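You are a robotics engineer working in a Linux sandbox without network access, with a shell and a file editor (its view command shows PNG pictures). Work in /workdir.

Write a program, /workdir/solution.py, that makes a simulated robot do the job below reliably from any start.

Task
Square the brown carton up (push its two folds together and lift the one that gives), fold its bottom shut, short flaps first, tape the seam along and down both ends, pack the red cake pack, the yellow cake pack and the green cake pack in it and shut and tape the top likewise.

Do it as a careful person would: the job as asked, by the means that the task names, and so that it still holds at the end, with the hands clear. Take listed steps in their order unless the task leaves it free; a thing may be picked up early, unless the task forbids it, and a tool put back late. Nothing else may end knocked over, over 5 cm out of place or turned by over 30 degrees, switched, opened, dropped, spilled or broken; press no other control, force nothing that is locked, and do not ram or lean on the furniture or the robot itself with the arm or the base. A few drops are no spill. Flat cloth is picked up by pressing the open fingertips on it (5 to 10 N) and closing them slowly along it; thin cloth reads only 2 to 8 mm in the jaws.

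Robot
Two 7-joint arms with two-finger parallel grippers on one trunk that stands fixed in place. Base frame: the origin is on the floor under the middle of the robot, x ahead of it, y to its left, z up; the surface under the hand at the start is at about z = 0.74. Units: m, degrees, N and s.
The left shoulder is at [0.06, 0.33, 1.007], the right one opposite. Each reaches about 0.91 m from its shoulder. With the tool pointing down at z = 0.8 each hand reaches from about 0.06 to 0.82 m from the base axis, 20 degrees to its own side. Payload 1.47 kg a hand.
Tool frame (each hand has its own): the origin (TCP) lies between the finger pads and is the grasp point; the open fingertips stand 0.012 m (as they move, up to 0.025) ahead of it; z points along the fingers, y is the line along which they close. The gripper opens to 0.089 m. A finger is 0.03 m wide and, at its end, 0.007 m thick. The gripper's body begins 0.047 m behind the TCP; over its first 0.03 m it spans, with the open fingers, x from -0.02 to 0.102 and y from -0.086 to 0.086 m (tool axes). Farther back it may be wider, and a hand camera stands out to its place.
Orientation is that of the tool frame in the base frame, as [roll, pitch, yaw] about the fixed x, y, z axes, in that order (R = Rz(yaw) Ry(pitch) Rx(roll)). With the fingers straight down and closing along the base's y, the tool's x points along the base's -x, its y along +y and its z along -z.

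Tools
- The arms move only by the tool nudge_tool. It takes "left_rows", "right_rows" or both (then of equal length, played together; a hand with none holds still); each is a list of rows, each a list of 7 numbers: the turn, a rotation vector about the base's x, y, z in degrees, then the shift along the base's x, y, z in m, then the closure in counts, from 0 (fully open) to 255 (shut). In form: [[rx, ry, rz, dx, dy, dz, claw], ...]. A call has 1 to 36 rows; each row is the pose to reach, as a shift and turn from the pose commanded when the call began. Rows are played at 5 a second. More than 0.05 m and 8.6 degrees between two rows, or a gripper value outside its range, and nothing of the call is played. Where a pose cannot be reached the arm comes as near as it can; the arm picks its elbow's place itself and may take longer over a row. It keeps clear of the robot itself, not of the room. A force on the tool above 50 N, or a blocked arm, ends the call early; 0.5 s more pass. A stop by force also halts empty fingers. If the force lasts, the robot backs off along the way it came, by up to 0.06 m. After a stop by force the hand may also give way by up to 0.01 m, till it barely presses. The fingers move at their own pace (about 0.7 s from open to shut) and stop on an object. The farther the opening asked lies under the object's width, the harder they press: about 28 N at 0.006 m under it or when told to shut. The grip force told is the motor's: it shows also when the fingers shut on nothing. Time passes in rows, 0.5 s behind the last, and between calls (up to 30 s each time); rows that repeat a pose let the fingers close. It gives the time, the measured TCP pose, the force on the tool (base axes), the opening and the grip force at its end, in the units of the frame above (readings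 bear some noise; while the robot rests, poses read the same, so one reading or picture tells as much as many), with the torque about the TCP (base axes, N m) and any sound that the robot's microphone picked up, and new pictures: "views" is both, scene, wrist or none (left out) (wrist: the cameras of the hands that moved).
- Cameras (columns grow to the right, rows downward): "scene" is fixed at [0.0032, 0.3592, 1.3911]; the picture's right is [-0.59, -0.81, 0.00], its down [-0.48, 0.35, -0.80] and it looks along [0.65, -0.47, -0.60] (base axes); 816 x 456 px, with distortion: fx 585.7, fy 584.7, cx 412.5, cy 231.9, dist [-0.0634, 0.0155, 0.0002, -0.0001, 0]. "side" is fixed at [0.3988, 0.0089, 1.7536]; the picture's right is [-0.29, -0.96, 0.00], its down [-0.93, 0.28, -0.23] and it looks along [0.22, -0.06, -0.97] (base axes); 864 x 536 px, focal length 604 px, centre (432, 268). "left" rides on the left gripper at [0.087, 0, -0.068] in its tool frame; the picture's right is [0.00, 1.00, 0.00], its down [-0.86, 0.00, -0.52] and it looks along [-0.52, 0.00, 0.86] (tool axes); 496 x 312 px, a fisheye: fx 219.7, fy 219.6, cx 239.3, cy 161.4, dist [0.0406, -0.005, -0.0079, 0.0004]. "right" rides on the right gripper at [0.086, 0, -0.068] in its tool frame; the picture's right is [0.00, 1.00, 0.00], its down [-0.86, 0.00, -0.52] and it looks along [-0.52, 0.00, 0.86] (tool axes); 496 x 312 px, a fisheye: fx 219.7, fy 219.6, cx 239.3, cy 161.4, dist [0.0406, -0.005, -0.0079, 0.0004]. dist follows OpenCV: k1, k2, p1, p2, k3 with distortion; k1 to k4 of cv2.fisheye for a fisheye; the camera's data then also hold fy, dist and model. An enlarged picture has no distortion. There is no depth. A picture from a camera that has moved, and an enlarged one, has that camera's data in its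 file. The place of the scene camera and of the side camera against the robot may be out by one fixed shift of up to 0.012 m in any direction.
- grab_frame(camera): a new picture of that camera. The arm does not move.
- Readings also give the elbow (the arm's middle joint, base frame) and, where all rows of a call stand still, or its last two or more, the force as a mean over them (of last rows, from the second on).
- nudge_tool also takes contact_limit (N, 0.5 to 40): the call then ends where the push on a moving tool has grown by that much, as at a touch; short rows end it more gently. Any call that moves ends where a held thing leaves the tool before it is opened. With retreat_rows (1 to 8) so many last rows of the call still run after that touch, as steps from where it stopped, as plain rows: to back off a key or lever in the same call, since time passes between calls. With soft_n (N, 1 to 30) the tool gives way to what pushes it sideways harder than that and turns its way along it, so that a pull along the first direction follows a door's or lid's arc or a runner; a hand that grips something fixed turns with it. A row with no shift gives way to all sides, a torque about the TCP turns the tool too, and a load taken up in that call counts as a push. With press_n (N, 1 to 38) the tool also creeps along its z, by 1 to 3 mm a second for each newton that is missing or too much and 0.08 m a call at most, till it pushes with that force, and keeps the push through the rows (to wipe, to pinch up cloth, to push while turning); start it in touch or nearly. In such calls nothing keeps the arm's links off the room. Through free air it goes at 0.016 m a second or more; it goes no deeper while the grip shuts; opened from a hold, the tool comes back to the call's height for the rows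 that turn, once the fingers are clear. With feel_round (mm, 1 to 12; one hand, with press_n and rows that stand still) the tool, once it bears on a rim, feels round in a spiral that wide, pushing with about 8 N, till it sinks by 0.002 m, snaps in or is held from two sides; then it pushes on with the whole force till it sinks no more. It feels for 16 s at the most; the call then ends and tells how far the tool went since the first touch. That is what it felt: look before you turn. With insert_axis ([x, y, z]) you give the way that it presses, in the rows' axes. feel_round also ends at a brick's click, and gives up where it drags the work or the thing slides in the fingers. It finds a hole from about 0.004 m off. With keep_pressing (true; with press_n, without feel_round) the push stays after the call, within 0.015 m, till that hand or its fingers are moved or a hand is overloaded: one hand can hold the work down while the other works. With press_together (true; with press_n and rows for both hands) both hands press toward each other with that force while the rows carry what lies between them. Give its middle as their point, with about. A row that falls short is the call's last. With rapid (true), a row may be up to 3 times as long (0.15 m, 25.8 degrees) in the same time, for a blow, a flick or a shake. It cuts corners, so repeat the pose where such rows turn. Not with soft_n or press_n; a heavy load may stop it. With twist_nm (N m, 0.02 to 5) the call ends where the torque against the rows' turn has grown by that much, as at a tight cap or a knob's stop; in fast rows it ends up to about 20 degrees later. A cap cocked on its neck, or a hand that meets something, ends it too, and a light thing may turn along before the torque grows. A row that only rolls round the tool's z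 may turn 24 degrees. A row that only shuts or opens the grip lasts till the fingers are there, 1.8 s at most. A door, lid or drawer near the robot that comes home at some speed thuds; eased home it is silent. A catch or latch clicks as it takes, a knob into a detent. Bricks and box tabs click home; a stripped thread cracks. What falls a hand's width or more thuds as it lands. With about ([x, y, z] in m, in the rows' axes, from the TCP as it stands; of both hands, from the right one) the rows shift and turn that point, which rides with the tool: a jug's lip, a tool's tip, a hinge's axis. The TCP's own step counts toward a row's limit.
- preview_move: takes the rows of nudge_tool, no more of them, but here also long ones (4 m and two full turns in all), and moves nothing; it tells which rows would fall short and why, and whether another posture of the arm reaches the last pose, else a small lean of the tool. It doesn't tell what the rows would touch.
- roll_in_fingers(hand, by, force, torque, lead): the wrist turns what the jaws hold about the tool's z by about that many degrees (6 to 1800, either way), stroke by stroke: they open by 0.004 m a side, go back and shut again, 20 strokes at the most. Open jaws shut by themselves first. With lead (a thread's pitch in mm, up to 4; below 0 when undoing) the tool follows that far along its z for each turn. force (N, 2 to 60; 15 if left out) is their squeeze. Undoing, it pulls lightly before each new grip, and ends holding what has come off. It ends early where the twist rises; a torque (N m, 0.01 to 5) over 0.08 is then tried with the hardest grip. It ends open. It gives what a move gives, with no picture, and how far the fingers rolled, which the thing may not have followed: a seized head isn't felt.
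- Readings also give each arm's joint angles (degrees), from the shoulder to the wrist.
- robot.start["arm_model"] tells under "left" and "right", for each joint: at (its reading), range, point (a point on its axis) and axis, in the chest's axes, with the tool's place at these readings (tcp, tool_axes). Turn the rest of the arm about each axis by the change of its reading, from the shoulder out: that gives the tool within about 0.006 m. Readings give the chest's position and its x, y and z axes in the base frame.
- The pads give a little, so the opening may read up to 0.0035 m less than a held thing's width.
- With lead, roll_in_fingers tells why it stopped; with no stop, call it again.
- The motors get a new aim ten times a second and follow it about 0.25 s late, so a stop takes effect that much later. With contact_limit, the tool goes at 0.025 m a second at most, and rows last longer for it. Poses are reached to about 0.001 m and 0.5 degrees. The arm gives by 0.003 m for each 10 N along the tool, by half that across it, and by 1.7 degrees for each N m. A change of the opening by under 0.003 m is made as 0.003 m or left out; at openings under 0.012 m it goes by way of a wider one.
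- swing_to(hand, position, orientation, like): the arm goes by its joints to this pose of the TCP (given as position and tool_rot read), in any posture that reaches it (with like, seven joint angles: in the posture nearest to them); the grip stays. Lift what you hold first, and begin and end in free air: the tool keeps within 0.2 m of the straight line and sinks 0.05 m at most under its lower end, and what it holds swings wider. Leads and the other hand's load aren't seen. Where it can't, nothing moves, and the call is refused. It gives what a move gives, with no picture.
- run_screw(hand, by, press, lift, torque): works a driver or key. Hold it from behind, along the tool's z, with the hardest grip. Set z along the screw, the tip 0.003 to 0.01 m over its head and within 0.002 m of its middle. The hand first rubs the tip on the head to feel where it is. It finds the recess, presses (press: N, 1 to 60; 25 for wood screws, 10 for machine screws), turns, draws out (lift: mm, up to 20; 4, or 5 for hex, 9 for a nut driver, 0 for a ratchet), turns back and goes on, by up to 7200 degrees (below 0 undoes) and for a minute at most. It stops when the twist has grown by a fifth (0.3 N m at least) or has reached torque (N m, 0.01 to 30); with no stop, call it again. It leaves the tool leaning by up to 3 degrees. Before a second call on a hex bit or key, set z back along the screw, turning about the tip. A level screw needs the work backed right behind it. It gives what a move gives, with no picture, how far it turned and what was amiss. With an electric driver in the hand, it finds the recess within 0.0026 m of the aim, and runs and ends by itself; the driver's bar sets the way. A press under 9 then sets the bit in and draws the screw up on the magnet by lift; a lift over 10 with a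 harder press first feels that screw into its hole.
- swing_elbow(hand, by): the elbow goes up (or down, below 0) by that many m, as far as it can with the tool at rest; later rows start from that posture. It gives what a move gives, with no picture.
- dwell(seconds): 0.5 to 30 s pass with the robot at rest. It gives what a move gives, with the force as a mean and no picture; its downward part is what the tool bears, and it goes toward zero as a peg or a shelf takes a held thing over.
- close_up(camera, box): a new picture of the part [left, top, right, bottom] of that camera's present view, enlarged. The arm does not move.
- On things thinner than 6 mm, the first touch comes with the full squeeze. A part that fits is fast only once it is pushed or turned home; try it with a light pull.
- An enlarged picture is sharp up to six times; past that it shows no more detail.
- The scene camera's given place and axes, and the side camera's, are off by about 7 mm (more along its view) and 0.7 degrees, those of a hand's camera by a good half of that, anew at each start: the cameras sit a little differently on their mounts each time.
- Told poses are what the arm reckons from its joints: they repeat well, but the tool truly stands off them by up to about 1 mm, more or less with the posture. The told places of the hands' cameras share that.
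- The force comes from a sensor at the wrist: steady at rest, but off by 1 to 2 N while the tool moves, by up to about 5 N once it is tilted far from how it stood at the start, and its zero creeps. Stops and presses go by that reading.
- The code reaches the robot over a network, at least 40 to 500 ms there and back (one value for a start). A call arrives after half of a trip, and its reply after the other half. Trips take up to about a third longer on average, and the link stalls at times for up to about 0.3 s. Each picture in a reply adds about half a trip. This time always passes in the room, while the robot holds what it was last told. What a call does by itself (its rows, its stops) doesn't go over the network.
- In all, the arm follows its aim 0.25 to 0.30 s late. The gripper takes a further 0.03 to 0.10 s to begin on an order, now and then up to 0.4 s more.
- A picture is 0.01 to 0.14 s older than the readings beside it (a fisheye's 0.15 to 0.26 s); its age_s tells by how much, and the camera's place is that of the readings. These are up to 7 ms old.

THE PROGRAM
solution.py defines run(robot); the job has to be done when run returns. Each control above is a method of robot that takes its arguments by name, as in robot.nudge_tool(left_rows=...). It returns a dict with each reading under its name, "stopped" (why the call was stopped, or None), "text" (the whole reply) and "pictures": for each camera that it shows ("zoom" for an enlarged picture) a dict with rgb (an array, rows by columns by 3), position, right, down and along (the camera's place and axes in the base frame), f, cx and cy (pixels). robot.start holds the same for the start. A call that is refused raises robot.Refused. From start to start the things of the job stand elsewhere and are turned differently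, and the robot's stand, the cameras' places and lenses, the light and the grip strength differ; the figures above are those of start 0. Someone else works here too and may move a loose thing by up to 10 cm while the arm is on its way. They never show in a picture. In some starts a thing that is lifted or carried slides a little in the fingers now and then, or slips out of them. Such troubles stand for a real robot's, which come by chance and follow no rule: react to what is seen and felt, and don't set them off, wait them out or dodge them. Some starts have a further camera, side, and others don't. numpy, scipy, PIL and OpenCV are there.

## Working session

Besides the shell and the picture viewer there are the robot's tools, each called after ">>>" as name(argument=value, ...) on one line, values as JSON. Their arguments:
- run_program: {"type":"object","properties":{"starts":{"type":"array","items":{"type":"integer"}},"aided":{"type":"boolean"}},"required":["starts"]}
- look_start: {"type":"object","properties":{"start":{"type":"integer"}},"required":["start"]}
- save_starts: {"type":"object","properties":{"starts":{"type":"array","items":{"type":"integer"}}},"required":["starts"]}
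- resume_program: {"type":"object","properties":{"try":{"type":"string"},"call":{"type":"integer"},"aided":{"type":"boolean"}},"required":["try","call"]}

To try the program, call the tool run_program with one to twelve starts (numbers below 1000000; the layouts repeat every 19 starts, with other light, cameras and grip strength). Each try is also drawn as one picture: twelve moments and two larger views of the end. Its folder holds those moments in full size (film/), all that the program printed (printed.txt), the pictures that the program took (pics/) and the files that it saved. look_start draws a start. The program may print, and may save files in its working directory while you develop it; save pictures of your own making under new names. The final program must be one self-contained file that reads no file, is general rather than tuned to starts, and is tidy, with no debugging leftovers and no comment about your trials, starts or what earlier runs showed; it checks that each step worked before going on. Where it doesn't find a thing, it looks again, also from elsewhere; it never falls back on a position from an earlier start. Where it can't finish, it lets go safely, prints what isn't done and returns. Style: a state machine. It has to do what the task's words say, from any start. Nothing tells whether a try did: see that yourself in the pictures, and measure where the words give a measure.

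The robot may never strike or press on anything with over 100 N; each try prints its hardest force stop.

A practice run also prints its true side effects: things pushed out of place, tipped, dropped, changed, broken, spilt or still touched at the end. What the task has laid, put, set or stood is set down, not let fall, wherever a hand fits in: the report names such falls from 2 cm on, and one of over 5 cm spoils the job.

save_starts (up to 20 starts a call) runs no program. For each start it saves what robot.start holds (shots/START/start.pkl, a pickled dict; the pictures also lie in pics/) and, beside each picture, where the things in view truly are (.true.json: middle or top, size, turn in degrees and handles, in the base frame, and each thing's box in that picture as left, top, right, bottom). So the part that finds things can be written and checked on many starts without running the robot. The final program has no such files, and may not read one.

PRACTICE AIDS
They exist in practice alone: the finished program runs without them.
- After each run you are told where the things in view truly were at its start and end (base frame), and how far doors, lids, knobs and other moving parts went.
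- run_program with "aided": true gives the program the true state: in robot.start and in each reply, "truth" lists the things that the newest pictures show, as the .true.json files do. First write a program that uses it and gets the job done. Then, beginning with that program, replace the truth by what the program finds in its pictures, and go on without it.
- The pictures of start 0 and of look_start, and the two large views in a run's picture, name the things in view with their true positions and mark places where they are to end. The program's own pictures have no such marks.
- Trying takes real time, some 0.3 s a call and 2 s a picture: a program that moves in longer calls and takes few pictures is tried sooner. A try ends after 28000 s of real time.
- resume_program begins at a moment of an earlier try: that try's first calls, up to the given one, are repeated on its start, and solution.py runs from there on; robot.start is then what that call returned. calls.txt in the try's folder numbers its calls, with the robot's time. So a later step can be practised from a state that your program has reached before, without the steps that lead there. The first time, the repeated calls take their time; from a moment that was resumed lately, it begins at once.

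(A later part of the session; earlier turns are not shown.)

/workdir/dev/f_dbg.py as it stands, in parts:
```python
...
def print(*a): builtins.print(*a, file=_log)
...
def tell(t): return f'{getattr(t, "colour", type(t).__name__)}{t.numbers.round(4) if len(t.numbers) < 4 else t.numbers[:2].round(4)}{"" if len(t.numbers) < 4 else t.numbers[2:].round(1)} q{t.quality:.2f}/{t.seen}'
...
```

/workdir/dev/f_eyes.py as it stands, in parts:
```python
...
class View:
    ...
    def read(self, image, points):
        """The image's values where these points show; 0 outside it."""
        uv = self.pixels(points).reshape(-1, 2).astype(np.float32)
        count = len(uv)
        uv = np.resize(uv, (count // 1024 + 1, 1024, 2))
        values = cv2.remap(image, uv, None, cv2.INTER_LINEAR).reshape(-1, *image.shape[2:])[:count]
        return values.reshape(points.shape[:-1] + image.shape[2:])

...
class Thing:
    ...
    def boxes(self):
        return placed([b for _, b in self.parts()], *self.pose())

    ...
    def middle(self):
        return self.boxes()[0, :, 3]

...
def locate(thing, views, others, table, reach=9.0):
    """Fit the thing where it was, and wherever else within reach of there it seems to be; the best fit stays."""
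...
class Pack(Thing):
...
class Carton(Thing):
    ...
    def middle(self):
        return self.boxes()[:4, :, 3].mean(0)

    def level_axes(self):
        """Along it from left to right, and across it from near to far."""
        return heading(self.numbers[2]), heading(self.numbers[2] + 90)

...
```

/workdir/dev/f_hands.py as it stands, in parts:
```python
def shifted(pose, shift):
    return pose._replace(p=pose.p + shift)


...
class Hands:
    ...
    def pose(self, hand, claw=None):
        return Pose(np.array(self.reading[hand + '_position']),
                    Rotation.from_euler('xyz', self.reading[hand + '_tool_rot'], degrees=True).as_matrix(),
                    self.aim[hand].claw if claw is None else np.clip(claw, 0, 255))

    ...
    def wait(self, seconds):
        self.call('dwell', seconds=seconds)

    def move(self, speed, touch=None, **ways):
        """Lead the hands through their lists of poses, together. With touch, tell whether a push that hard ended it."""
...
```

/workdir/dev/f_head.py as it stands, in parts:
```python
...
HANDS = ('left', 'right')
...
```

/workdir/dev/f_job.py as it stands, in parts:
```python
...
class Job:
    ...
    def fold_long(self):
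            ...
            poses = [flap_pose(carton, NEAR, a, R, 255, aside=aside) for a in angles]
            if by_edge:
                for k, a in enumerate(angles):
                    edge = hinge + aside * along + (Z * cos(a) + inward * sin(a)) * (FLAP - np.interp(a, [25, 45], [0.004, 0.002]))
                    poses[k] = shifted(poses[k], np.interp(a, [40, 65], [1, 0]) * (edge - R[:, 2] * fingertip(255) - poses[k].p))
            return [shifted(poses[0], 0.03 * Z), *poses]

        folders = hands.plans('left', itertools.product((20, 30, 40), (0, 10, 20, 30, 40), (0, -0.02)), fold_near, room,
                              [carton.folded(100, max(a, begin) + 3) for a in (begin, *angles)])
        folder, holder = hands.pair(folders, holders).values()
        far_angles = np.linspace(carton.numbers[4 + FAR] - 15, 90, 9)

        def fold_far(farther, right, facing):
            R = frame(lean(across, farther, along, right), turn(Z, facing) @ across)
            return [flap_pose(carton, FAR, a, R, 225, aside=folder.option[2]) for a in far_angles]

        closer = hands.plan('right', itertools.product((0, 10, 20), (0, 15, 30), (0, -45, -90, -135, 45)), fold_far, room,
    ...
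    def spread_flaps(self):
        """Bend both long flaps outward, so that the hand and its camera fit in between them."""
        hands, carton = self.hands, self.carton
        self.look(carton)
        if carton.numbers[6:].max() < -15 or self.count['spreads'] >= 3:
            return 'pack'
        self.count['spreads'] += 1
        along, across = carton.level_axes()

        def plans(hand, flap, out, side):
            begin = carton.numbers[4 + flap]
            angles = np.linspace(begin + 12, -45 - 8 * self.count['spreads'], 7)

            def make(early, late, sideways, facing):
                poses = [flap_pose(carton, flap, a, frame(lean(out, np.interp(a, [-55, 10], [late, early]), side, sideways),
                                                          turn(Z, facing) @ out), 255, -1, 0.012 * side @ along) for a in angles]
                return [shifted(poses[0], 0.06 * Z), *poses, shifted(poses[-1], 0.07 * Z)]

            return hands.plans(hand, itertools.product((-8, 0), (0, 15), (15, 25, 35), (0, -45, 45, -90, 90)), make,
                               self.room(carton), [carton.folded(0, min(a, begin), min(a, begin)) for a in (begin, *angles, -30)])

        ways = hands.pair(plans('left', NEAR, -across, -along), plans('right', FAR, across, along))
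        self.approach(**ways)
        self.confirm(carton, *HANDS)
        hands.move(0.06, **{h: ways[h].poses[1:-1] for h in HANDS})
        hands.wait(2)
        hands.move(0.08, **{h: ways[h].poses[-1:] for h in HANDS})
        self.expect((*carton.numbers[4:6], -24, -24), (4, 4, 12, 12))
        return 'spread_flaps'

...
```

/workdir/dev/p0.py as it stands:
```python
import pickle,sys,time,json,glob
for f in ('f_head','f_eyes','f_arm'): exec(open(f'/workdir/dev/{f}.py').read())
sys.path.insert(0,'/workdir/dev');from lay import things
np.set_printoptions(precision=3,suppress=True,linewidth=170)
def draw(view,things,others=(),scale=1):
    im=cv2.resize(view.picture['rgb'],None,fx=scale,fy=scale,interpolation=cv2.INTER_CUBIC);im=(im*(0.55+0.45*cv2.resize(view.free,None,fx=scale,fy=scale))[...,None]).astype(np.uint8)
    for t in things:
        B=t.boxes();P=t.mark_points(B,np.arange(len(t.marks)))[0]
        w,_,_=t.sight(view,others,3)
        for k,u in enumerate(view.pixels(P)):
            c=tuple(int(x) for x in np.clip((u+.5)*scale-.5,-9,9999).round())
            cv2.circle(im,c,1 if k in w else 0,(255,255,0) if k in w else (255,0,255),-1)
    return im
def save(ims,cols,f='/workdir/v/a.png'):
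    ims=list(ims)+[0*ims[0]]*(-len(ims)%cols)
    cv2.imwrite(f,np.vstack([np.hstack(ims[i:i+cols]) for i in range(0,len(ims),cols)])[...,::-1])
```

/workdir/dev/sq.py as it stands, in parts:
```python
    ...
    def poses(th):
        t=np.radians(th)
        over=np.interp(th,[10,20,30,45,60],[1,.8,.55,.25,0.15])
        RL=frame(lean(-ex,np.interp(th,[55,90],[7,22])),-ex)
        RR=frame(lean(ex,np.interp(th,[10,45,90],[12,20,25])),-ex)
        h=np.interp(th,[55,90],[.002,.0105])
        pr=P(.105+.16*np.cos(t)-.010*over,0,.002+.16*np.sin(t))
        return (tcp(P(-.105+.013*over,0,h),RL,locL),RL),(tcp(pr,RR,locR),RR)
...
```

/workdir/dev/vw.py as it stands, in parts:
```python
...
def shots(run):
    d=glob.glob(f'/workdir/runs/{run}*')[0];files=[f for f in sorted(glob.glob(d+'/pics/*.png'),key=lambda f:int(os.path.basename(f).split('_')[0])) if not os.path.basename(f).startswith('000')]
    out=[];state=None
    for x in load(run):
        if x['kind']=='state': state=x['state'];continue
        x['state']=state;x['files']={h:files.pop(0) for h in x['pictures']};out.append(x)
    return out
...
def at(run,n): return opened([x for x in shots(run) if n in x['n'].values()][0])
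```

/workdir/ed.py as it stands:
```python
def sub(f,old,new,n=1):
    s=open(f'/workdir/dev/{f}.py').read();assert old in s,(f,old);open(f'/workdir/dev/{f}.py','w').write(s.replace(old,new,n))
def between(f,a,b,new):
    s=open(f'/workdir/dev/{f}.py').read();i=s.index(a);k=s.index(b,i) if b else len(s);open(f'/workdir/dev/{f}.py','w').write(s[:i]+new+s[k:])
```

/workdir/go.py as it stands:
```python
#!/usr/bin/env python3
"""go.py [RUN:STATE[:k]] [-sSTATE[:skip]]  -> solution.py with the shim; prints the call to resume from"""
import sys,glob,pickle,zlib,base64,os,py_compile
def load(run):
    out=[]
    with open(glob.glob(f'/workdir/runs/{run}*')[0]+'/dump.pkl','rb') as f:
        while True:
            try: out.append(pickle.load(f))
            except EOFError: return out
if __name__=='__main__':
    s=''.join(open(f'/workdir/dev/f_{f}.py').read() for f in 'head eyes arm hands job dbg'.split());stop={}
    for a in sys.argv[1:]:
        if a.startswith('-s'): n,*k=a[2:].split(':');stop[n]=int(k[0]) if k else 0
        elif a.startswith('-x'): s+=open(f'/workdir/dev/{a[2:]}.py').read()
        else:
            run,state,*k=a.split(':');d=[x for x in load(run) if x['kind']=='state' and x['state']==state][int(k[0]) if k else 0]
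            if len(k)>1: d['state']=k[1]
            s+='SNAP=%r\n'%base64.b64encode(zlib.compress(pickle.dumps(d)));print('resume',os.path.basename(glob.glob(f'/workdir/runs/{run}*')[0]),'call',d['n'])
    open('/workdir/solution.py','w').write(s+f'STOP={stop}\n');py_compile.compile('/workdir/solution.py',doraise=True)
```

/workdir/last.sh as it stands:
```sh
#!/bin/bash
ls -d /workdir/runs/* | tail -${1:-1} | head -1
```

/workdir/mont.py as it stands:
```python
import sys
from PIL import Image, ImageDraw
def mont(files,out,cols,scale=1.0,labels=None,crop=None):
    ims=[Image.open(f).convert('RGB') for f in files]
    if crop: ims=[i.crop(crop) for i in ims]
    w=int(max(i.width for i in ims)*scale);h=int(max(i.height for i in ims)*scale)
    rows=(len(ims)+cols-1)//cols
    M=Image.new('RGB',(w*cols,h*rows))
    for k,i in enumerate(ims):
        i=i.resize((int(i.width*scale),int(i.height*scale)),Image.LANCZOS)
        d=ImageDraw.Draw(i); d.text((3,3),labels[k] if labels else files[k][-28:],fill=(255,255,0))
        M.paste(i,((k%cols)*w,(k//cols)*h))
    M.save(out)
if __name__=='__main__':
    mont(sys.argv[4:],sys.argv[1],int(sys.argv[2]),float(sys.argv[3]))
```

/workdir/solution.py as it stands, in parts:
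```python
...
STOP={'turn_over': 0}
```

```bash
cd /workdir && cut -c1-170 $(./last.sh)/log.txt | grep -v "swing"; python3 mont.py v/a.png 2 1.3 $(ls $(./last.sh)/pics/*.png | tail -2)
```

```text
== tape call 178 t=0 cpu=0
   true [180] C[ 0.478 -0.133  0.866] O[ 0.478 -0.132] yaw -71.2 up [-0. -1. -0.] tilt 0.0 th 89.5 bb=49 fb=53 ft=2 lb=88 rb=87 red[0.583, 0.136, 0.759]-107 yellow[0.624,
    plan left (0.06, -55, 50, 180) [0.4 1.5 1.5 1.5] [-25.  57.  74.  84.  -4.  71. -87.]
    plan left (0.075, 35, 1) [1.4 1.5 1.4 1.5] [ 139.   23. -108.  121.   59.   49.  111.]
   true [200] C[ 0.478 -0.132  0.866] O[ 0.478 -0.132] yaw -71.2 up [-0. -1.  0.] tilt 0.1 th 89.5 bb=49 bt=2 fb=53 ft=2 lb=88 rb=87 red[0.583, 0.136, 0.759]-107 yellow[0
   fit Carton[ 0.477 -0.134][-71.   90.2  87.   87.   50.9  46.8] q0.90/130
   true [202] C[ 0.478 -0.132  0.866] O[ 0.478 -0.132] yaw -71.2 up [-0. -1.  0.] tilt 0.1 th 89.5 bb=49 bt=2 fb=53 ft=2 lb=88 rb=87 red[0.583, 0.136, 0.759]-107 yellow[0
      [203] nudge t=350 L[ 0.448 -0.051  0.945] F[ 0.7 -1.7  7.5] w0.0559 g1 
      [204] nudge t=351 L[ 0.449 -0.051  0.939] F[ 1.9 -1.4  8. ] w0.0559 g1 
      [205] nudge t=353 L[ 0.451 -0.051  0.938] F[ 0.4  0.5 17.3] w0.0569 g5 
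      [206] nudge t=354 L[ 0.451 -0.051  0.937] F[-0.9  2.1 20.8] w0.0576 g6 
      [207] nudge t=356 R[ 0.526 -0.275  1.079] F[-0.4  0.3 -3.6] w0.0221 g28 
      [208] nudge t=357 R[ 0.525 -0.27   1.08 ] F[ 0.3 -1.3 -3.4] w0.0221 g28 
      [209] nudge t=358 R[ 0.523 -0.266  1.08 ] F[ 0.7 -3.4 -3.1] w0.0221 g28 
      [210] nudge t=359 R[ 0.522 -0.263  1.08 ] F[ 1.2 -4.6 -3.3] w0.0221 g28 
      [211] nudge t=359 R[ 0.522 -0.261  1.08 ] F[ 1.  -5.5 -3.3] w0.0221 g28 
      [212] nudge t=362 R[ 0.521 -0.261  1.126] F[ 1.1 -5.1 -3.7] w0.0221 g28 heard=rip
      [213] nudge t=362 R[ 0.521 -0.26   1.127] F[ 1.1 -5.9 -3.1] w0.0223 g28 
      [214] nudge t=366 R[ 0.519 -0.254  1.148] F[-0.5  0.5 -3.8] w0.0221 g28 
      [215] nudge t=366 R[ 0.519 -0.253  1.146] F[-0.5  0.5 -3.5] w0.0221 g28 
      [216] nudge t=367 R[ 0.519 -0.253  1.145] F[-0.3  0.5 -3.6] w0.0221 g29 
      [217] nudge t=368 R[ 0.519 -0.254  1.143] F[-0.4  0.2 -3.6] w0.0221 g28 
      [218] nudge t=369 R[ 0.519 -0.254  1.142] F[-0.3  0.3 -0.5] w0.0221 g27 
      [219] nudge t=370 R[ 0.518 -0.255  1.142] F[ 0.1 -0.1  3.2] w0.0221 g28 heard=rip
      [220] nudge t=372 R[ 0.498 -0.195  1.144] F[-0.5 -0.1  3.7] w0.0221 g28 heard=rip
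      [221] nudge t=375 R[ 0.476 -0.135  1.141] F[-0.3 -0.5  4. ] w0.0221 g28 heard=rip
      [222] nudge t=377 L[ 0.444 -0.038  0.957] F[ 1.1 -0.9  0. ] w0.0545 g0 stopped=stopped in row 4 (left hand): the held thing left the tool; the commanded pose is now
      [223] nudge t=378 L[ 0.441 -0.032  0.976] F[ 1.2 -0.5 -0.3] w0.0545 g0 
      [232] nudge t=394 L[ 0.527 -0.04   0.982] F[ 1.5 -0.5  0.1] w0.0108 g0 
      [233] nudge t=396 L[ 0.516 -0.044  0.945] F[ 1.5 -0.7  0. ] w0.0108 g0 
      [234] nudge t=397 L[ 0.515 -0.044  0.941] F[1.3 0.4 3.2] w0.0108 g0 
      [235] nudge t=398 L[ 0.516 -0.044  0.941] F[-0.7  3.2 13.2] w0.0108 g1 
      [236] nudge t=399 L[ 0.517 -0.044  0.941] F[-1.3  5.  19.3] w0.0113 g2 
      [237] nudge t=400 R[ 0.476 -0.135  1.141] F[-0.9  0.9  0.2] w0.0221 g28 
      [238] nudge t=401 R[ 0.476 -0.135  1.141] F[-1.1  1.   3.4] w0.0221 g28 
      [239] nudge t=404 R[ 0.449 -0.058  1.131] F[-0.8 -0.1  3.6] w0.0221 g28 heard=rip
      [240] nudge t=407 R[0.42  0.024 1.113] F[-1.  -0.1  3.3] w0.0221 g28 heard=rip, rip
      [241] nudge t=410 R[0.395 0.094 1.091] F[-1.2 -0.3  3.5] w0.0221 g28 heard=rip
      [242] nudge t=412 R[0.388 0.115 1.078] F[-1.5  0.5 -3.4] w0.0221 g28 
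      [243] nudge t=413 R[0.39  0.111 1.079] F[-1.4  0.6 -3.4] w0.0221 g28 
      [244] nudge t=414 R[0.391 0.107 1.077] F[-1.6  1.7 -3.4] w0.0221 g28 
      [245] nudge t=415 R[0.391 0.105 1.078] F[-2.2  3.1 -3.2] w0.0221 g28 
      [246] nudge t=416 R[0.392 0.101 1.079] F[-2.5  4.2 -3.4] w0.0221 g28 heard=rip
      [247] nudge t=417 R[0.392 0.099 1.079] F[-2.7  5.2 -3.4] w0.0221 g27 
      [248] nudge t=418 R[0.393 0.098 1.08 ] F[-3.2  6.2 -3. ] w0.0223 g28 
      [249] nudge t=420 R[0.393 0.098 1.036] F[-3.2  6.3 -3. ] w0.0223 g28 heard=rip
      [250] nudge t=423 R[0.373 0.159 1.135] F[-1.3  0.5 -3.4] w0.0223 g28 heard=snap
      [251] nudge t=426 L[ 0.527 -0.04   0.981] F[ 1.4 -0.7  0.1] w0.0108 g0 
== return_gun call 251 t=426 cpu=2
      [255] nudge t=432 L[0.45 0.36 1.02] F[ 1.2 -0.5 -0.1] w0.0883 g0 
    plan right () [1.5 1.  1.5 1.5] [   3.   17.  -21.  124.  112.   18. -121.]
   true [263] C[ 0.481 -0.133  0.866] O[ 0.481 -0.132] yaw -70.7 up [ 0. -1. -0.] tilt 0.0 th 89.6 bb=90 bt=2 fb=90 ft=1 lb=90 rb=90 red[0.583, 0.136, 0.759]-107 yellow[0
      [264] nudge t=447 R[ 0.611 -0.508  0.779] F[-0.9  0.5 -3.5] w0.0221 g28 
      [265] nudge t=449 R[ 0.61  -0.509  0.769] F[-1.   0.1 -1.4] w0.0221 g28 stopped=stopped in row 5 (right hand): the force on the tool changed by as much as was asked
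      [266] nudge t=451 R[ 0.611 -0.508  0.769] F[0.2 0.  2.4] w0.0684 g0 
      [267] nudge t=453 R[ 0.61  -0.508  0.868] F[-0.9  0.4  0.2] w0.0684 g0 
== check_tape call 267 t=453 cpu=2
      [272] nudge t=461 R[ 0.535 -0.3    1.1  ] F[ 0.7  0.  -0.4] w0.0888 g0 
   true [279, 280] C[ 0.481 -0.133  0.866] O[ 0.481 -0.132] yaw -70.8 up [-0. -1.  0.] tilt 0.0 th 89.6 bb=90 bt=2 fb=90 ft=1 lb=90 rb=90 red[0.583, 0.136, 0.759]-107 yel
   fit Carton[ 0.48  -0.135][-70.3  90.6  90.   90.   90.1  91.3] q0.88/307 red[   0.58     0.136 -108.298] q0.47/48 yellow[   0.625    0.28  -179.926] q0.85/42 green[   
shares [np.float64(1.0), np.float64(1.0), np.float64(0.4583333333333333), np.float64(1.0)]
== turn_over call 280 t=470 cpu=6
== end call 280 t=470 cpu=6 Carton[ 0.48  -0.135][-70.3  90.6  90.   90.   90.1  91.3] q0.88/307 red[   0.58     0.136 -108.298] q0.47/48 yellow[   0.625    0.28  -179.92
```

View /workdir/v/a.png

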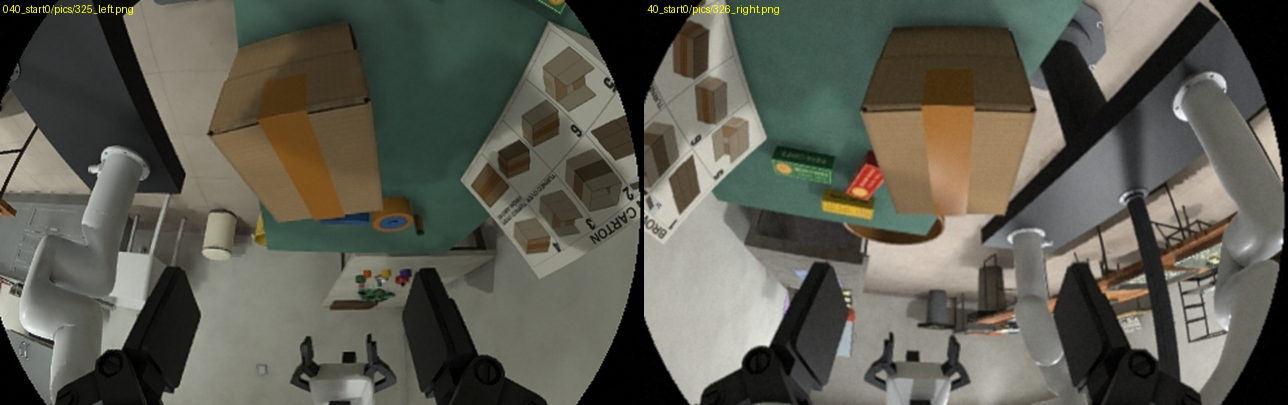

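```bash
cd /workdir
sed -n '/== turn_over/,$p' runs/038*/log.txt | cut -c1-165 | grep -v swing | sed 's/O\[.*\] yaw/yaw/; s/up \[[^]]*\]//'
```

```text
== turn_over call 252 t=428 cpu=6
    plan left (63, 80, 1) [0.8 1.1 1.5 1.5] [  -8.   30.   71.  156. -130.   95.   67.]
    plan right (45, 45, -1) [1.4 1.5 1.5 1.5] [ 104.  -27. -120.  130.   50.   51.   -5.]
      [255] nudge t=438 R[ 0.528 -0.304  0.876] F[ 1.1 -0.1  0.5] w0.0588 g0 
      [262] nudge t=449 L[0.401 0.027 0.87 ] F[ 0.8 -0.8  0.3] w0.0588 g0 
   true [264, 265] C[ 0.479 -0.132  0.866] yaw -71.3  tilt 0.1 th 89.7 bb=89 bt=2 fb=89 ft=1 lb=90 rb=90 red[0.583, 0.136, 0.759]-10
   fit Carton[ 0.478 -0.131][-70.9  90.3  90.   90.   89.8  91.6] q0.73/95
      [266] nudge t=452 L[ 0.412 -0.004  0.87 ] F[ 1.4 -0.4  0.1] w0.0588 g0 R[ 0.517 -0.273  0.875] F[ 1.  -0.2  0.3] w0.0588 g0 
      [267] nudge t=454 L[ 0.418 -0.016  0.869] F[-3.   9.2  4.1] w0.0600 g2 R[ 0.515 -0.264  0.876] F[ 4.5 -8.6 -0.6] w0.0593 g1 
      [268] nudge t=459 L[0.478 0.001 0.849] F[0.1 9.1 0. ] w0.0593 g1 R[ 0.497 -0.264  0.839] F[  2.9 -10.7  -1.7] w0.0595 g2 
      [269] nudge t=460 L[0.478 0.    0.844] F[0.6 8.  4.9] w0.0595 g2 R[ 0.497 -0.265  0.832] F[  2.3 -12.7   2.8] w0.0600 g2 
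      [270] nudge t=461 L[0.476 0.014 0.841] F[ 1.3 -0.6  0.1] w0.0588 g0 R[ 0.496 -0.274  0.831] F[ 1.6 -0.6 -0.5] w0.0588 g0 
      [271] nudge t=462 L[0.474 0.047 0.853] F[ 1.2 -0.7  0. ] w0.0588 g0 R[ 0.498 -0.307  0.842] F[ 1.7 -0.6 -0.6] w0.0588 g0 
      [274] nudge t=467 R[ 0.48  -0.263  1.084] F[ 0.3  0.1 -0.4] w0.0888 g0 
      [279] nudge t=474 L[ 0.364 -0.062  1.084] F[ 1.2 -0.1  0.4] w0.0888 g0 
   true [281, 282] C[ 0.481 -0.128  0.824] yaw -87.1  tilt 0.0 th 89.7 bb=89 bt=1 fb=89 ft=1 lb=90 rb=90 red[0.583, 0.136, 0.759]-10
   fit red[   0.58     0.136 -107.734] q0.81/69 yellow[   0.623    0.279 -181.907] q0.91/74 green[   0.725    0.13  -184.282] q0.84/76 Gun[ 0.685 -0.486 -1.381] q0.8
   fit Carton[ 0.479 -0.129][-86.9  90.8  89.9  90.   88.6  89.1] q0.91/346
== turn_over call 282 t=475 cpu=11
    plan left (45, 45, -1) [0.5 1.  1.5 1.5] [-110.  -10.  141.  147.  145.   40.  -32.]
    plan right (55, 60, -1) [1.2 1.  1.5 1.5] [ 129.   -6. -149.  155.  108.   55.  -52.]
      [289] nudge t=490 L[0.461 0.05  0.831] F[ 1.1 -0.3  0.1] w0.0588 g0 
      [294] nudge t=498 R[ 0.474 -0.306  0.832] F[0.2 0.1 0.5] w0.0588 g0 
   true [296, 297] C[ 0.481 -0.128  0.824] yaw -87.1  tilt 0.0 th 89.7 bb=89 bt=1 fb=89 ft=1 lb=90 rb=90 red[0.583, 0.136, 0.759]-10
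   fit Carton[ 0.48  -0.133][-87.4  90.3  89.9  90.   88.   89.3] q0.76/62
      [298] nudge t=501 L[0.462 0.017 0.831] F[ 1.2 -0.2  0.5] w0.0588 g0 R[ 0.472 -0.272  0.832] F[0.3 0.3 0.6] w0.0588 g0 
      [299] nudge t=502 L[0.464 0.006 0.831] F[1.  7.7 1.8] w0.0595 g2 R[ 0.472 -0.262  0.832] F[ 0.4 -9.4  0.3] w0.0593 g0 
      [300] nudge t=507 L[ 0.449 -0.001  0.802] F[-2.2  8.8  0.3] w0.0595 g2 R[ 0.53  -0.256  0.81 ] F[ 4.8 -9.7 -1.9] w0.0593 g1 
      [301] nudge t=508 L[ 0.45  -0.002  0.796] F[-3.1  9.4  6.3] w0.0605 g4 R[ 0.53  -0.256  0.803] F[  3.7 -11.6   3.3] w0.0600 g3 
      [302] nudge t=510 L[0.444 0.008 0.794] F[ 1.2 -0.6 -0.1] w0.0588 g0 R[ 0.533 -0.264  0.801] F[ 1.1 -0.6 -0.9] w0.0588 g0 stopped=stopped in row 3 (left hand): 
      [303] nudge t=510 L[0.443 0.01  0.795] F[ 0.9 -0.8  0.1] w0.0588 g0 R[ 0.533 -0.266  0.801] F[ 1.1 -0.5 -0.7] w0.0588 g0 
      [304] nudge t=512 L[0.433 0.042 0.805] F[ 1.4 -0.7  0. ] w0.0588 g0 R[ 0.543 -0.297  0.812] F[ 1.4 -0.6 -0.7] w0.0588 g0 
== spread_flaps call 304 t=512 cpu=12
      [308] nudge t=519 R[ 0.48  -0.218  1.067] F[ 0.2  0.2 -0.3] w0.0888 g0 
      [313] nudge t=526 L[ 0.48  -0.044  1.067] F[ 1.1 -0.1  0.2] w0.0888 g0 
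   true [315, 316] C[ 0.481 -0.13   0.788] yaw -72.4  tilt 0.2 th 89.7 bb=89 bt=1 fb=89 ft=1 lb=90 rb=90 red[0.583, 0.136, 0.759]-10
   fit red[   0.58     0.136 -107.734] q0.44/31 yellow[   0.624    0.279 -183.136] q0.86/30 green[   0.725    0.13  -184.282] q0.86/23 Gun[ 0.684 -0.479  1.41 ] q0.7
   fit Carton[ 0.481 -0.131][-72.2  90.5   0.    1.3   0.7   0.8] q0.91/219
    plan left (-8, 0, 15, -90) [1.2 1.3 1.5 1.5] [-84. -24. 122. 100.  39.  63. 134.]
    plan right (0, 0, 35, -45) [1.  1.2 1.5 1.5] [ 129.  -26. -111.  108.   12.   64.   31.]
      [319] nudge t=536 R[ 0.539 -0.14   0.97 ] F[ 1.  -0.2 -0.4] w0.0000 g19 
      [322] nudge t=540 L[ 0.422 -0.129  0.974] F[ 1.2 -0.2  0.4] w0.0000 g23 
   true [324, 325] C[ 0.481 -0.13   0.788] yaw -72.4  tilt 0.2 th 89.7 bb=89 bt=1 fb=89 ft=1 lb=90 rb=90 red[0.583, 0.136, 0.759]-10
   fit Carton[ 0.483 -0.13 ][-72.1  89.3  -0.6  -1.   -0.1   1.6] q0.79/240
      [326] nudge t=546 L[ 0.358 -0.149  0.903] F[3.9 1.1 2.7] w0.0000 g22 R[ 0.605 -0.117  0.902] F[-4.5 -0.1  3.4] w0.0000 g19 
      [328] nudge t=550 L[ 0.356 -0.15   0.971] F[ 1.4 -0.2  0.2] w0.0000 g23 R[ 0.607 -0.118  0.971] F[ 1.   0.  -0.5] w0.0000 g19 
== spread_flaps call 328 t=550 cpu=17
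      [330] nudge t=554 L[ 0.481 -0.043  1.067] F[ 0.7 -0.4  0.1] w0.0883 g0 
      [333] nudge t=558 R[ 0.482 -0.264  1.048] F[ 0.4  0.1 -0.4] w0.0888 g0 
   true [335, 336] C[ 0.521 -0.122  0.788] yaw -69.1  tilt 0.4 th 89.7 bb=89 bt=-30 fb=89 ft=-17 lb=90 rb=90 red[0.583, 0.136, 0.759]-1
   fit red[   0.58     0.136 -107.734] q0.13/10 yellow[   0.624    0.279 -183.136] q0.45/24 green[   0.725    0.13  -184.282] q0.00/20 Gun[ 0.683 -0.474  4.82 ] q0.8
   fit Carton[ 0.519 -0.124][-68.4  90.2  -1.9   2.3 -29.7 -17.9] q0.85/357
== pack call 336 t=559 cpu=20
   true [340, 341] C[ 0.521 -0.122  0.788] yaw -69.1  tilt 0.4 th 89.7 bb=89 bt=-30 fb=89 ft=-17 lb=90 rb=90 red[0.583, 0.136, 0.759]-1
   fit red[   0.58     0.136 -107.734] q0.00/2 yellow[   0.624    0.279 -183.136] q0.81/21 green[   0.725    0.13  -184.282] q0.78/18 Gun[ 0.686 -0.487  0.48 ] q0.85
   fit Carton[ 0.52  -0.123][-68.8  90.1  -1.2   1.7 -30.9 -16.8] q0.84/362
   true [344] C[ 0.521 -0.122  0.788] yaw -69.1  tilt 0.4 th 89.7 bb=89 bt=-30 fb=89 ft=-17 lb=90 rb=90 red[0.583, 0.136, 0.759]-107 ye
   fit Carton[ 0.519 -0.125][-68.4  89.8  -1.2   0.8 -32.4 -11.1] q0.91/159 yellow[   0.622    0.28  -181.985] q0.88/43 green[   0.726    0.135 -181.73 ] q0.79/38 Gu
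   fit red[   0.581    0.135 -106.459] q0.87/41
    plan left (1, 18, 0) [0.5 1.5 1.3 1.3] [-99. -44. 130.  69.  17.  71.  60.]
    plan left (-1,) [0.8 1.5 1.5 1.5] [-107.  -38.  124.  102.   15.   57.   88.]
   true [347] C[ 0.521 -0.122  0.788] yaw -69.1  tilt 0.4 th 89.7 bb=89 bt=-30 fb=89 ft=-17 lb=90 rb=90 red[0.583, 0.136, 0.759]-107 ye
   fit red[   0.581    0.135 -106.472] q0.79/34
      [348] nudge t=581 L[0.581 0.135 0.775] F[ 1.2 -0.2  0.1] w0.0785 g0 
      [349] nudge t=583 L[0.581 0.135 0.776] F[ 2.2 -0.8  2.4] w0.0547 g10 
      [350] nudge t=585 L[0.581 0.135 0.865] F[ 1.1 -0.3 -2.2] w0.0547 g10 
      [354] nudge t=592 L[ 0.526 -0.142  0.794] F[ 1.   0.2 -1.8] w0.0547 g10 
      [355] nudge t=594 L[ 0.526 -0.143  0.784] F[ 1.  -0.3 -2.1] w0.0547 g10 stopped=stopped in row 5 (left hand): the force on the tool changed by as much as was a
      [356] nudge t=595 L[ 0.526 -0.143  0.784] F[ 1.  -0.2 -0.2] w0.0703 g0 
      [357] nudge t=596 L[ 0.526 -0.142  0.822] F[ 0.8 -0.3 -0.1] w0.0703 g0 
      [358] nudge t=599 L[ 0.509 -0.099  0.786] F[ 1.  -0.4 -0.2] w0.0000 g23 
      [359] nudge t=601 L[ 0.534 -0.162  0.786] F[0.6 0.7 0.6] w0.0000 g23 
      [360] nudge t=603 L[ 0.526 -0.142  0.822] F[ 0.6 -0.3  0. ] w0.0000 g23 
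      [361] nudge t=605 L[ 0.527 -0.142  0.982] F[ 0.9  0.1 -0.5] w0.0000 g23 
== pack call 361 t=605 cpu=27
== end call 361 t=605 cpu=27 Carton[ 0.519 -0.125][-68.4  89.8  -1.2   0.8 -32.4 -11.1] q0.91/159 yellow[   0.622    0.28  -181.985] q0.88/43 green[   0.726    0.135
```

```bash
cd /workdir && python3 - <<'E'
from ed import *
sub('f_job', "return [shifted(poses[0], 0.06 * Z), *poses, shifted(poses[-1], 0.07 * Z)]", "return [shifted(poses[0], 0.06 * Z), *poses]")
sub('f_job', "for a in (begin, *angles, -30)])", "for a in (begin, *angles)])")
sub('f_job', '''        hands.move(0.06, **{h: ways[h].poses[1:-1] for h in HANDS})
        hands.wait(2)
        hands.move(0.08, **{h: ways[h].poses[-1:] for h in HANDS})
''', '''        hands.move(0.06, **{h: ways[h].poses[1:] for h in HANDS})
        hands.wait(2)
        hands.move(0.06, **{h: ways[h].poses[-2::-1] for h in HANDS})
''')
E
./go.py 040:turn_over
```

```text
resume 040_start0 call 280
```

>>> resume_program(try="040_start0", call=280, aided=true)

```text
start 0: the program ran to its end; ended at 690 s after 133 calls; force stops 1, the hardest at 50 N; side effects: order sesame is still touched; picture: runs/041_start0/film.png
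truly, at the start (base frame, m): brown carton middle [0.583, -0.168, 0.742], turned -117.0 degrees; red cake pack middle [0.583, 0.136, 0.759], turned -107.0 degrees; brown carton inside top [0.547, -0.15, 0.823], turned -117.0 degrees; yellow cake pack middle [0.624, 0.28, 0.759], turned -2.0 degrees; green cake pack middle [0.728, 0.133, 0.759], turned 178.0 degrees; brown carton back bottom flap middle [0.433, -0.271, 0.751], turned to 0.0 degrees (shut 90.0, open 0.0); brown carton right bottom flap middle [0.425, -0.295, 0.745], turned to -0.0 degrees (shut 90.0, open 0.0); brown carton front bottom flap middle [0.506, -0.128, 0.742], turned to 0.0 degrees (shut 90.0, open 0.0); brown carton back wall middle [0.51, -0.31, 0.751], turned to 178.0 degrees (shut 90.0, open 0.0); brown carton left bottom flap middle [0.521, -0.108, 0.748], turned to 0.0 degrees (shut 90.0, open 0.0); brown carton left wall middle [0.594, -0.145, 0.748], turned to 2.0 degrees (shut 90.0, open 0.0); brown carton back top flap middle [0.587, -0.349, 0.751], turned to 0.0 degrees (shut 90.0, open 0.0); brown carton front top flap middle [0.66, -0.207, 0.742], turned to 0.0 degrees (shut 90.0, open 0.0); brown carton left top flap middle [0.668, -0.183, 0.748], turned to 0.0 degrees (shut 90.0, open 0.0)
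truly, at the end (base frame, m): brown carton middle [0.58, -0.114, 0.787], turned -70.0 degrees; red cake pack middle [0.525, -0.207, 0.766], turned -167.0 degrees; brown carton inside top [0.503, -0.142, 0.748], turned -70.0 degrees; yellow cake pack middle [0.5, -0.131, 0.765], turned 21.0 degrees; green cake pack middle [0.728, 0.133, 0.759], turned 178.0 degrees; brown carton right bottom flap middle [0.526, -0.205, 0.746], turned to 89.9 degrees (shut 90.0, open 0.0); brown carton front bottom flap middle [0.542, -0.128, 0.742], turned to 90.2 degrees (shut 90.0, open 0.0); brown carton right wall middle [0.54, -0.243, 0.787], turned to 89.6 degrees (shut 90.0, open 0.0); brown carton back bottom flap middle [0.465, -0.157, 0.742], turned to 90.2 degrees (shut 90.0, open 0.0); brown carton back wall middle [0.426, -0.171, 0.787], turned to 90.4 degrees (shut 90.0, open 0.0); brown carton right top flap middle [0.54, -0.243, 0.87], turned to -0.0 degrees (shut 90.0, open 0.0); brown carton left bottom flap middle [0.481, -0.08, 0.746], turned to 89.9 degrees (shut 90.0, open 0.0); brown carton front top flap middle [0.593, -0.109, 0.871], turned to -19.5 degrees (shut 90.0, open 0.0); brown carton back top flap middle [0.408, -0.177, 0.869], turned to -28.7 degrees (shut 90.0, open 0.0); brown carton left wall middle [0.467, -0.042, 0.787], turned to 89.6 degrees (shut 90.0, open 0.0); brown carton left top flap middle [0.467, -0.042, 0.87], turned to 0.0 degrees (shut 90.0, open 0.0)
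truly, parts that move: brown carton back bottom flap turns from 90 (shut) to 0 (open) degrees: 0 at the start, 0 to 90.3 on the way, 90.2 at the end; brown carton right bottom flap turns from 90 (shut) to 0 (open) degrees: -0 at the start, -0 to 90 on the way, 89.9 at the end; brown carton front bottom flap turns from 90 (shut) to 0 (open) degrees: 0 at the start, 0 to 90.3 on the way, 90.2 at the end; brown carton back wall turns from 90 (shut) to 0 (open) degrees: 178 at the start, 90.4 to 178 on the way, 90.4 at the end; brown carton left bottom flap turns from 90 (shut) to 0 (open) degrees: 0 at the start, 0 to 90 on the way, 89.9 at the end; brown carton left wall turns from 90 (shut) to 0 (open) degrees: 2 at the start, 2 to 89.6 on the way, 89.6 at the end; brown carton back top flap turns from 90 (shut) to 0 (open) degrees: 0 at the start, -55.3 to 1.7 on the way, -28.7 at the end; brown carton front top flap turns from 90 (shut) to 0 (open) degrees: 0 at the start, -40.1 to 2.1 on the way, -19.5 at the end
```

```bash
cd /workdir && cat > lg.sh <<'E'
#!/bin/bash
# lg.sh RUN [from-regex] : compact log
d=$(ls -d /workdir/runs/$1*); sed -n "/${2:-==}/,\$p" $d/log.txt | sed 's/O\[[^]]*\] yaw/yaw/; s/up \[[^]]*\] //; s/  */ /g; s/\[ /[/g; s/ \]/]/g; s/nudge //; s/stopped=stopped in row/STOP row/; s/the force on the tool changed by as much as was asked/touch/; s/; the commanded pose.*//'
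E
chmod +x lg.sh; ./lg.sh 041 spread_flaps | cut -c1-210 | grep -v "swing\|w0.0888\|w0.0883"
```

```text
== spread_flaps call 330 t=550 cpu=8
 true [339, 340] C[0.482 -0.13 0.787] yaw -72.4 tilt 0.1 th 89.6 bb=90 bt=1 fb=90 lb=90 rb=90 red[0.583, 0.136, 0.759]-107 yellow[0.624, 0.28, 0.759]-2 green[0.728, 0.133, 0.759]178
 fit red[0.58 0.136 -107.848] q0.46/32 yellow[0.624 0.279 -182.523] q0.88/28 green[0.725 0.131 -184.097] q0.90/24 Gun[0.685 -0.481 3.016] q0.82/28
 fit Carton[0.481 -0.131][-72.2 90.4 0.8 1.4 1. 0.3] q0.84/226
 plan left (-8, 0, 15, -90) [1.2 1.5 1.5 1.5] [101. 29. -66. 99. 45. 66. 131.]
 plan right (0, 0, 35, -45) [1. 1.2 1.5 1.5] [129. -26. -112. 108. 12. 64. 31.]
 [343] t=570 R[0.538 -0.14 0.97] F[1. -0.3 -0.4] w0.0000 g23 
 [346] t=574 L[0.422 -0.13 0.975] F[1.2 -0.2 0.2] w0.0000 g23 
 true [348, 349] C[0.482 -0.13 0.787] yaw -72.4 tilt 0.1 th 89.6 bb=90 bt=1 fb=90 lb=90 rb=90 red[0.583, 0.136, 0.759]-107 yellow[0.624, 0.28, 0.759]-2 green[0.728, 0.133, 0.759]178
 fit Carton[0.483 -0.129][-71.7 88.8 0.5 -1.1 0.1 1.6] q0.81/216
 [350] t=580 L[0.359 -0.15 0.903] F[5.1 0.5 2.3] w0.0000 g23 R[0.604 -0.117 0.902] F[-4. 0. 2.2] w0.0000 g22 
 [352] t=587 L[0.422 -0.129 0.975] F[0.7 -0.7 0.1] w0.0000 g23 R[0.538 -0.14 0.971] F[1.1 -0.3 -0.3] w0.0000 g23 
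== spread_flaps call 352 t=587 cpu=13
 true [359, 360] C[0.497 -0.126 0.787] yaw -69.5 tilt 0.0 th 89.6 bb=90 bt=-29 fb=90 ft=-20 lb=90 rb=90 red[0.583, 0.136, 0.759]-107 yellow[0.624, 0.28, 0.759]-2 green[0.728, 0.133, 0.759]178
 fit red[0.58 0.136 -107.848] q0.44/11 yellow[0.624 0.279 -182.523] q0.83/24 green[0.725 0.131 -184.097] q0.68/20 Gun[0.684 -0.48 -0.713] q0.82/28
 fit Carton[0.496 -0.127][-69.3 90.1 -0.1 2.9 -29.3 -18.7] q0.79/364
== pack call 360 t=597 cpu=16
 true [364, 365] C[0.497 -0.126 0.787] yaw -69.5 tilt 0.0 th 89.6 bb=90 bt=-29 fb=90 ft=-20 lb=90 rb=90 red[0.583, 0.136, 0.759]-107 yellow[0.624, 0.28, 0.759]-2 green[0.728, 0.133, 0.759]178
 fit red[0.58 0.136 -107.848] q0.00/19 yellow[0.624 0.279 -182.904] q0.81/27 green[0.725 0.131 -184.097] q0.84/20 Gun[0.685 -0.488 0.906] q0.95/36
 fit Carton[0.496 -0.127][-69.3 90.1 0.1 2.4 -29.6 -18.6] q0.80/366
 true [368] C[0.497 -0.126 0.787] yaw -69.5 tilt 0.0 th 89.6 bb=90 bt=-29 fb=90 ft=-20 lb=90 rb=90 red[0.583, 0.136, 0.759]-107 yellow[0.624, 0.28, 0.759]-2 green[0.728, 0.133, 0.759]178 blue[0.686, -0.49, 0.76
 fit Carton[0.496 -0.128][-69.1 89.7 0.1 2.7 -26.5 -18.5] q0.77/157 yellow[0.622 0.28 -181.636] q0.88/35 green[0.726 0.133 -183.732] q0.67/38 Gun[0.685 -0.485 -1.618] q0.56/50
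 fit red[0.581 0.136 -106.777] q0.88/38
 plan left (1, 24, 0.012) [0.4 1.5 1.5 1.5] [77. 35. -34. 77. -4. 65. 72.]
 plan left (-1,) [0.7 1.5 1.5 1.5] [55. 29. -32. 102. -10. 57. 105.]
 true [371] C[0.497 -0.126 0.787] yaw -69.5 tilt 0.0 th 89.6 bb=90 bt=-29 fb=90 ft=-20 lb=90 rb=90 red[0.583, 0.136, 0.759]-107 yellow[0.624, 0.28, 0.759]-2 green[0.728, 0.133, 0.759]178 blue[0.686, -0.49, 0.76
 fit red[0.581 0.135 -106.85] q0.77/39
 [372] t=618 L[0.584 0.147 0.775] F[1.2 -0.2 -0.3] w0.0785 g0 
 [373] t=620 L[0.584 0.147 0.775] F[0.6 -0.5 0.] w0.0547 g10 
 [374] t=621 L[0.584 0.148 0.865] F[1. -0.3 -2.4] w0.0545 g10 
 [378] t=630 L[0.513 -0.14 0.794] F[0.9 0.1 -2.2] w0.0545 g10 
 [379] t=632 L[0.514 -0.14 0.782] F[0.9 -0.1 -0.3] w0.0547 g11 STOP row 6 (left hand): touch
 [380] t=634 L[0.514 -0.14 0.781] F[1. 0. 0.1] w0.0703 g0 
 [381] t=635 L[0.513 -0.14 0.821] F[1.2 0.2 -0.1] w0.0703 g0 
 [382] t=638 L[0.497 -0.098 0.785] F[0.9 -0.2 0.2] w0.0000 g23 
 [383] t=640 L[0.521 -0.161 0.785] F[0.7 0.5 0.] w0.0000 g23 
 [384] t=642 L[0.513 -0.14 0.821] F[0.8 0. -0.5] w0.0000 g23 
 [385] t=644 L[0.513 -0.141 0.981] F[0.8 -0.2 -0.1] w0.0000 g23 
== pack call 385 t=644 cpu=22
 true [390, 391] C[0.502 -0.14 0.787] yaw -70.0 tilt 0.1 th 89.6 bb=90 bt=-29 fb=90 ft=-20 lb=90 rb=90 red[0.523, -0.205, 0.766]-168 yellow[0.624, 0.28, 0.759]-2 green[0.728, 0.133, 0.759]178
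 fit yellow[0.624 0.278 -183.605] q0.81/26 green[0.726 0.133 -183.732] q0.83/19 Gun[0.685 -0.485 -1.618] q0.51/40
 fit Carton[0.501 -0.141][-69.7 89.9 0.4 2.4 -29.2 -17.9] q0.80/395
 true [394] C[0.502 -0.14 0.787] yaw -70.0 tilt 0.1 th 89.6 bb=90 bt=-29 fb=90 ft=-20 lb=90 rb=90 red[0.523, -0.205, 0.766]-168 yellow[0.624, 0.28, 0.759]-2 green[0.728, 0.133, 0.759]178
 fit Carton[0.503 -0.145][-69.2 90.3 0.4 2.4 -27.4 -17.9] q0.87/71 green[0.727 0.134 -181.434] q0.67/38 Gun[0.679 -0.477 -11.969] q0.67/31
 fit yellow[0.622 0.279 -181.63] q0.89/41
 plan left (1, 24, 0.012) [0.5 1.5 1.5 1.5] [75. 30. -30. 83. -9. 63. 74.]
 plan left (-1,) [1.3 1.2 1.5 1.5] [-52. 31. 60. 120. -58. 29. 44.]
 true [400] C[0.502 -0.14 0.787] yaw -70.0 tilt 0.1 th 89.6 bb=90 bt=-29 fb=90 ft=-20 lb=90 rb=90 red[0.523, -0.205, 0.766]-168 yellow[0.624, 0.28, 0.759]-2 green[0.728, 0.133, 0.759]178
 fit yellow[0.623 0.279 -181.782] q0.89/39
 [401] t=669 L[0.635 0.278 0.774] F[0.8 -0.2 0.1] w0.0780 g0 
 [402] t=671 L[0.634 0.278 0.775] F[0.7 -0.2 0.3] w0.0545 g12 
 [403] t=672 L[0.634 0.279 0.865] F[1. 0.2 -2.3] w0.0545 g12 
 [409] t=684 L[0.507 -0.124 0.794] F[1.3 -0.2 -1.7] w0.0547 g12 
 [410] t=685 L[0.508 -0.123 0.782] F[1.1 -0.2 -1.8] w0.0545 g12 STOP row 5 (left hand): touch
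 [411] t=686 L[0.508 -0.123 0.782] F[1.2 -0.1 0.] w0.0701 g0 
 [412] t=688 L[0.508 -0.124 0.822] F[1.2 0.2 0.2] w0.0701 g0 
 [413] t=690 L[0.524 -0.167 0.801] F[1.3 -0.6 0.8] w0.0000 g0 STOP row 9 (left hand): the force on the tool passed its limit at 50 N (the readings are from after the stop)
pack: stopped in row 9 (left hand): the force on the tool passed its limit at 50 N (the readings are from after the stop)
Traceback (most recent call last):
 File "solution.py", line 1710, in run
 try: job.run(*([snap['state']] if snap else []))
 ~~~~~~~^^^^^^^^^^^^^^^^^^^^^^^^^^^^^^^^^^^^
 File "solution.py", line 965, in run
 state = getattr(self, state)()
 File "solution.py", line 1681, in g
 return f()
 File "solution.py", line 1595, in pack
 hands.move(0.08, left=[shifted(above, -0.018 * toward * along)._replace(claw=255)] * 3 + [behind, shifted(behind, -0.036 * Z)])
 ~~~~~~~~~~^^^^^^^^^^^^^^^^^^^^^^^^^^^^^^^^^^^^^^^^^^^^^^^^^^^^^^^^^^^^^^^^^^^^^^^^^^^^^^^^^^^^^^^^^^^^^^^^^^^^^^^^^^^^^^^^^^^^^
 File "solution.py", line 750, in move
 raise Trouble(stop or 'a hand could not reach its place')
<run_path>.Trouble: stopped in row 9 (left hand): the force on the tool passed its limit at 50 N (the readings are from after the stop)

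== end call 413 t=690 cpu=28 Carton[0.503 -0.145][-69.2 90.3 0.4 2.4 -27.4 -17.9] q0.87/71 green[0.727 0.134 -181.434] q0.67/38 Gun[0.679 -0.477 -11.969] q0.67/31 Leaflet[0.836 -0.129 -83.721] q0.74/625 [0.001 
```

```bash
cd /workdir && sed -n '/def draw/,$p' dev/p0.py; cat > dev/v2.py <<'E'
exec(open('/workdir/dev/vw.py').read())
J,V=at('041',390)
c=J['carton'];locate(c,V,[],J['table'],.15);print(tell(c))
p=Pack('red',*(c.middle()[:2]+.077*c.level_axes()[0][:2]),c.numbers[2]-90);p.floor=.006
locate(p,V,c.boxes(),J['table'],.15);print(tell(p))
ims=[draw(v,[c,p]) for v in V]
save(ims,2)
E
python3 dev/v2.py
```

```text
def draw(view,things,others=(),scale=1):
    im=cv2.resize(view.picture['rgb'],None,fx=scale,fy=scale,interpolation=cv2.INTER_CUBIC);im=(im*(0.55+0.45*cv2.resize(view.free,None,fx=scale,fy=scale))[...,None]).astype(np.uint8)
    for t in things:
        B=t.boxes();P=t.mark_points(B,np.arange(len(t.marks)))[0]
        w,_,_=t.sight(view,others,3)
        for k,u in enumerate(view.pixels(P)):
            c=tuple(int(x) for x in np.clip((u+.5)*scale-.5,-9,9999).round())
            cv2.circle(im,c,1 if k in w else 0,(255,255,0) if k in w else (255,0,255),-1)
    return im
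def save(ims,cols,f='/workdir/v/a.png'):
    ims=list(ims)+[0*ims[0]]*(-len(ims)%cols)
    cv2.imwrite(f,np.vstack([np.hstack(ims[i:i+cols]) for i in range(0,len(ims),cols)])[...,::-1])
Carton[ 0.494 -0.113][-69.9  89.3   0.1   1.9 -18.8 -29.7] q0.46/384
red[   0.471   -0.048 -166.822] q0.87/42
```

```bash
cd /workdir && ls runs/041*/pics/*.png | xargs -n1 basename | tr '\n' ' '; python3 - <<'E'
from go import load
print([x['n'] for x in load('041') if x['kind']=='views'])
E
```

```text
326_right.png 339_left.png 340_right.png 357_left.png 358_right.png 372_left.png 373_right.png 389_left.png 390_right.png 398_left.png 399_right.png 410_left.png 411_right.png 415_left.png 416_right.png 419_left.png 422_left.png 442_left.png 443_right.png 447_left.png 453_left.png [{'left': 292, 'right': 293}, {'left': 309, 'right': 310}, {'left': 323, 'right': 324}, {'left': 339, 'right': 340}, {'left': 348, 'right': 349}, {'left': 359, 'right': 360}, {'left': 364, 'right': 365}, {'left': 368}, {'left': 371}, {'left': 390, 'right': 391}, {'left': 394}, {'left': 400}]
```

View /workdir/v/a.png

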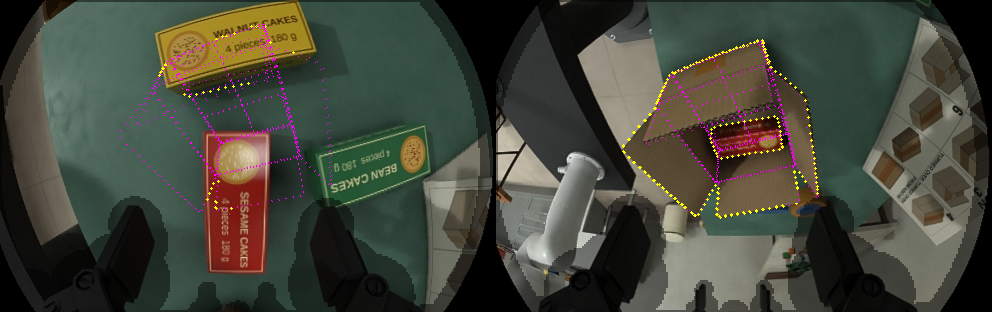

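```bash
cd /workdir && python3 - <<'E'
from ed import *
sub('vw', "    out=[];state=None\n", "    out=[];state=None;files=files[-sum(len(x['pictures']) for x in load(run) if x['kind']=='views'):]\n")
E
python3 dev/v2.py
```

```text
Carton[ 0.501 -0.141][-69.7  89.9   0.4   2.4 -29.2 -17.9] q0.80/395
red[   0.522   -0.204 -166.045] q0.88/44
```

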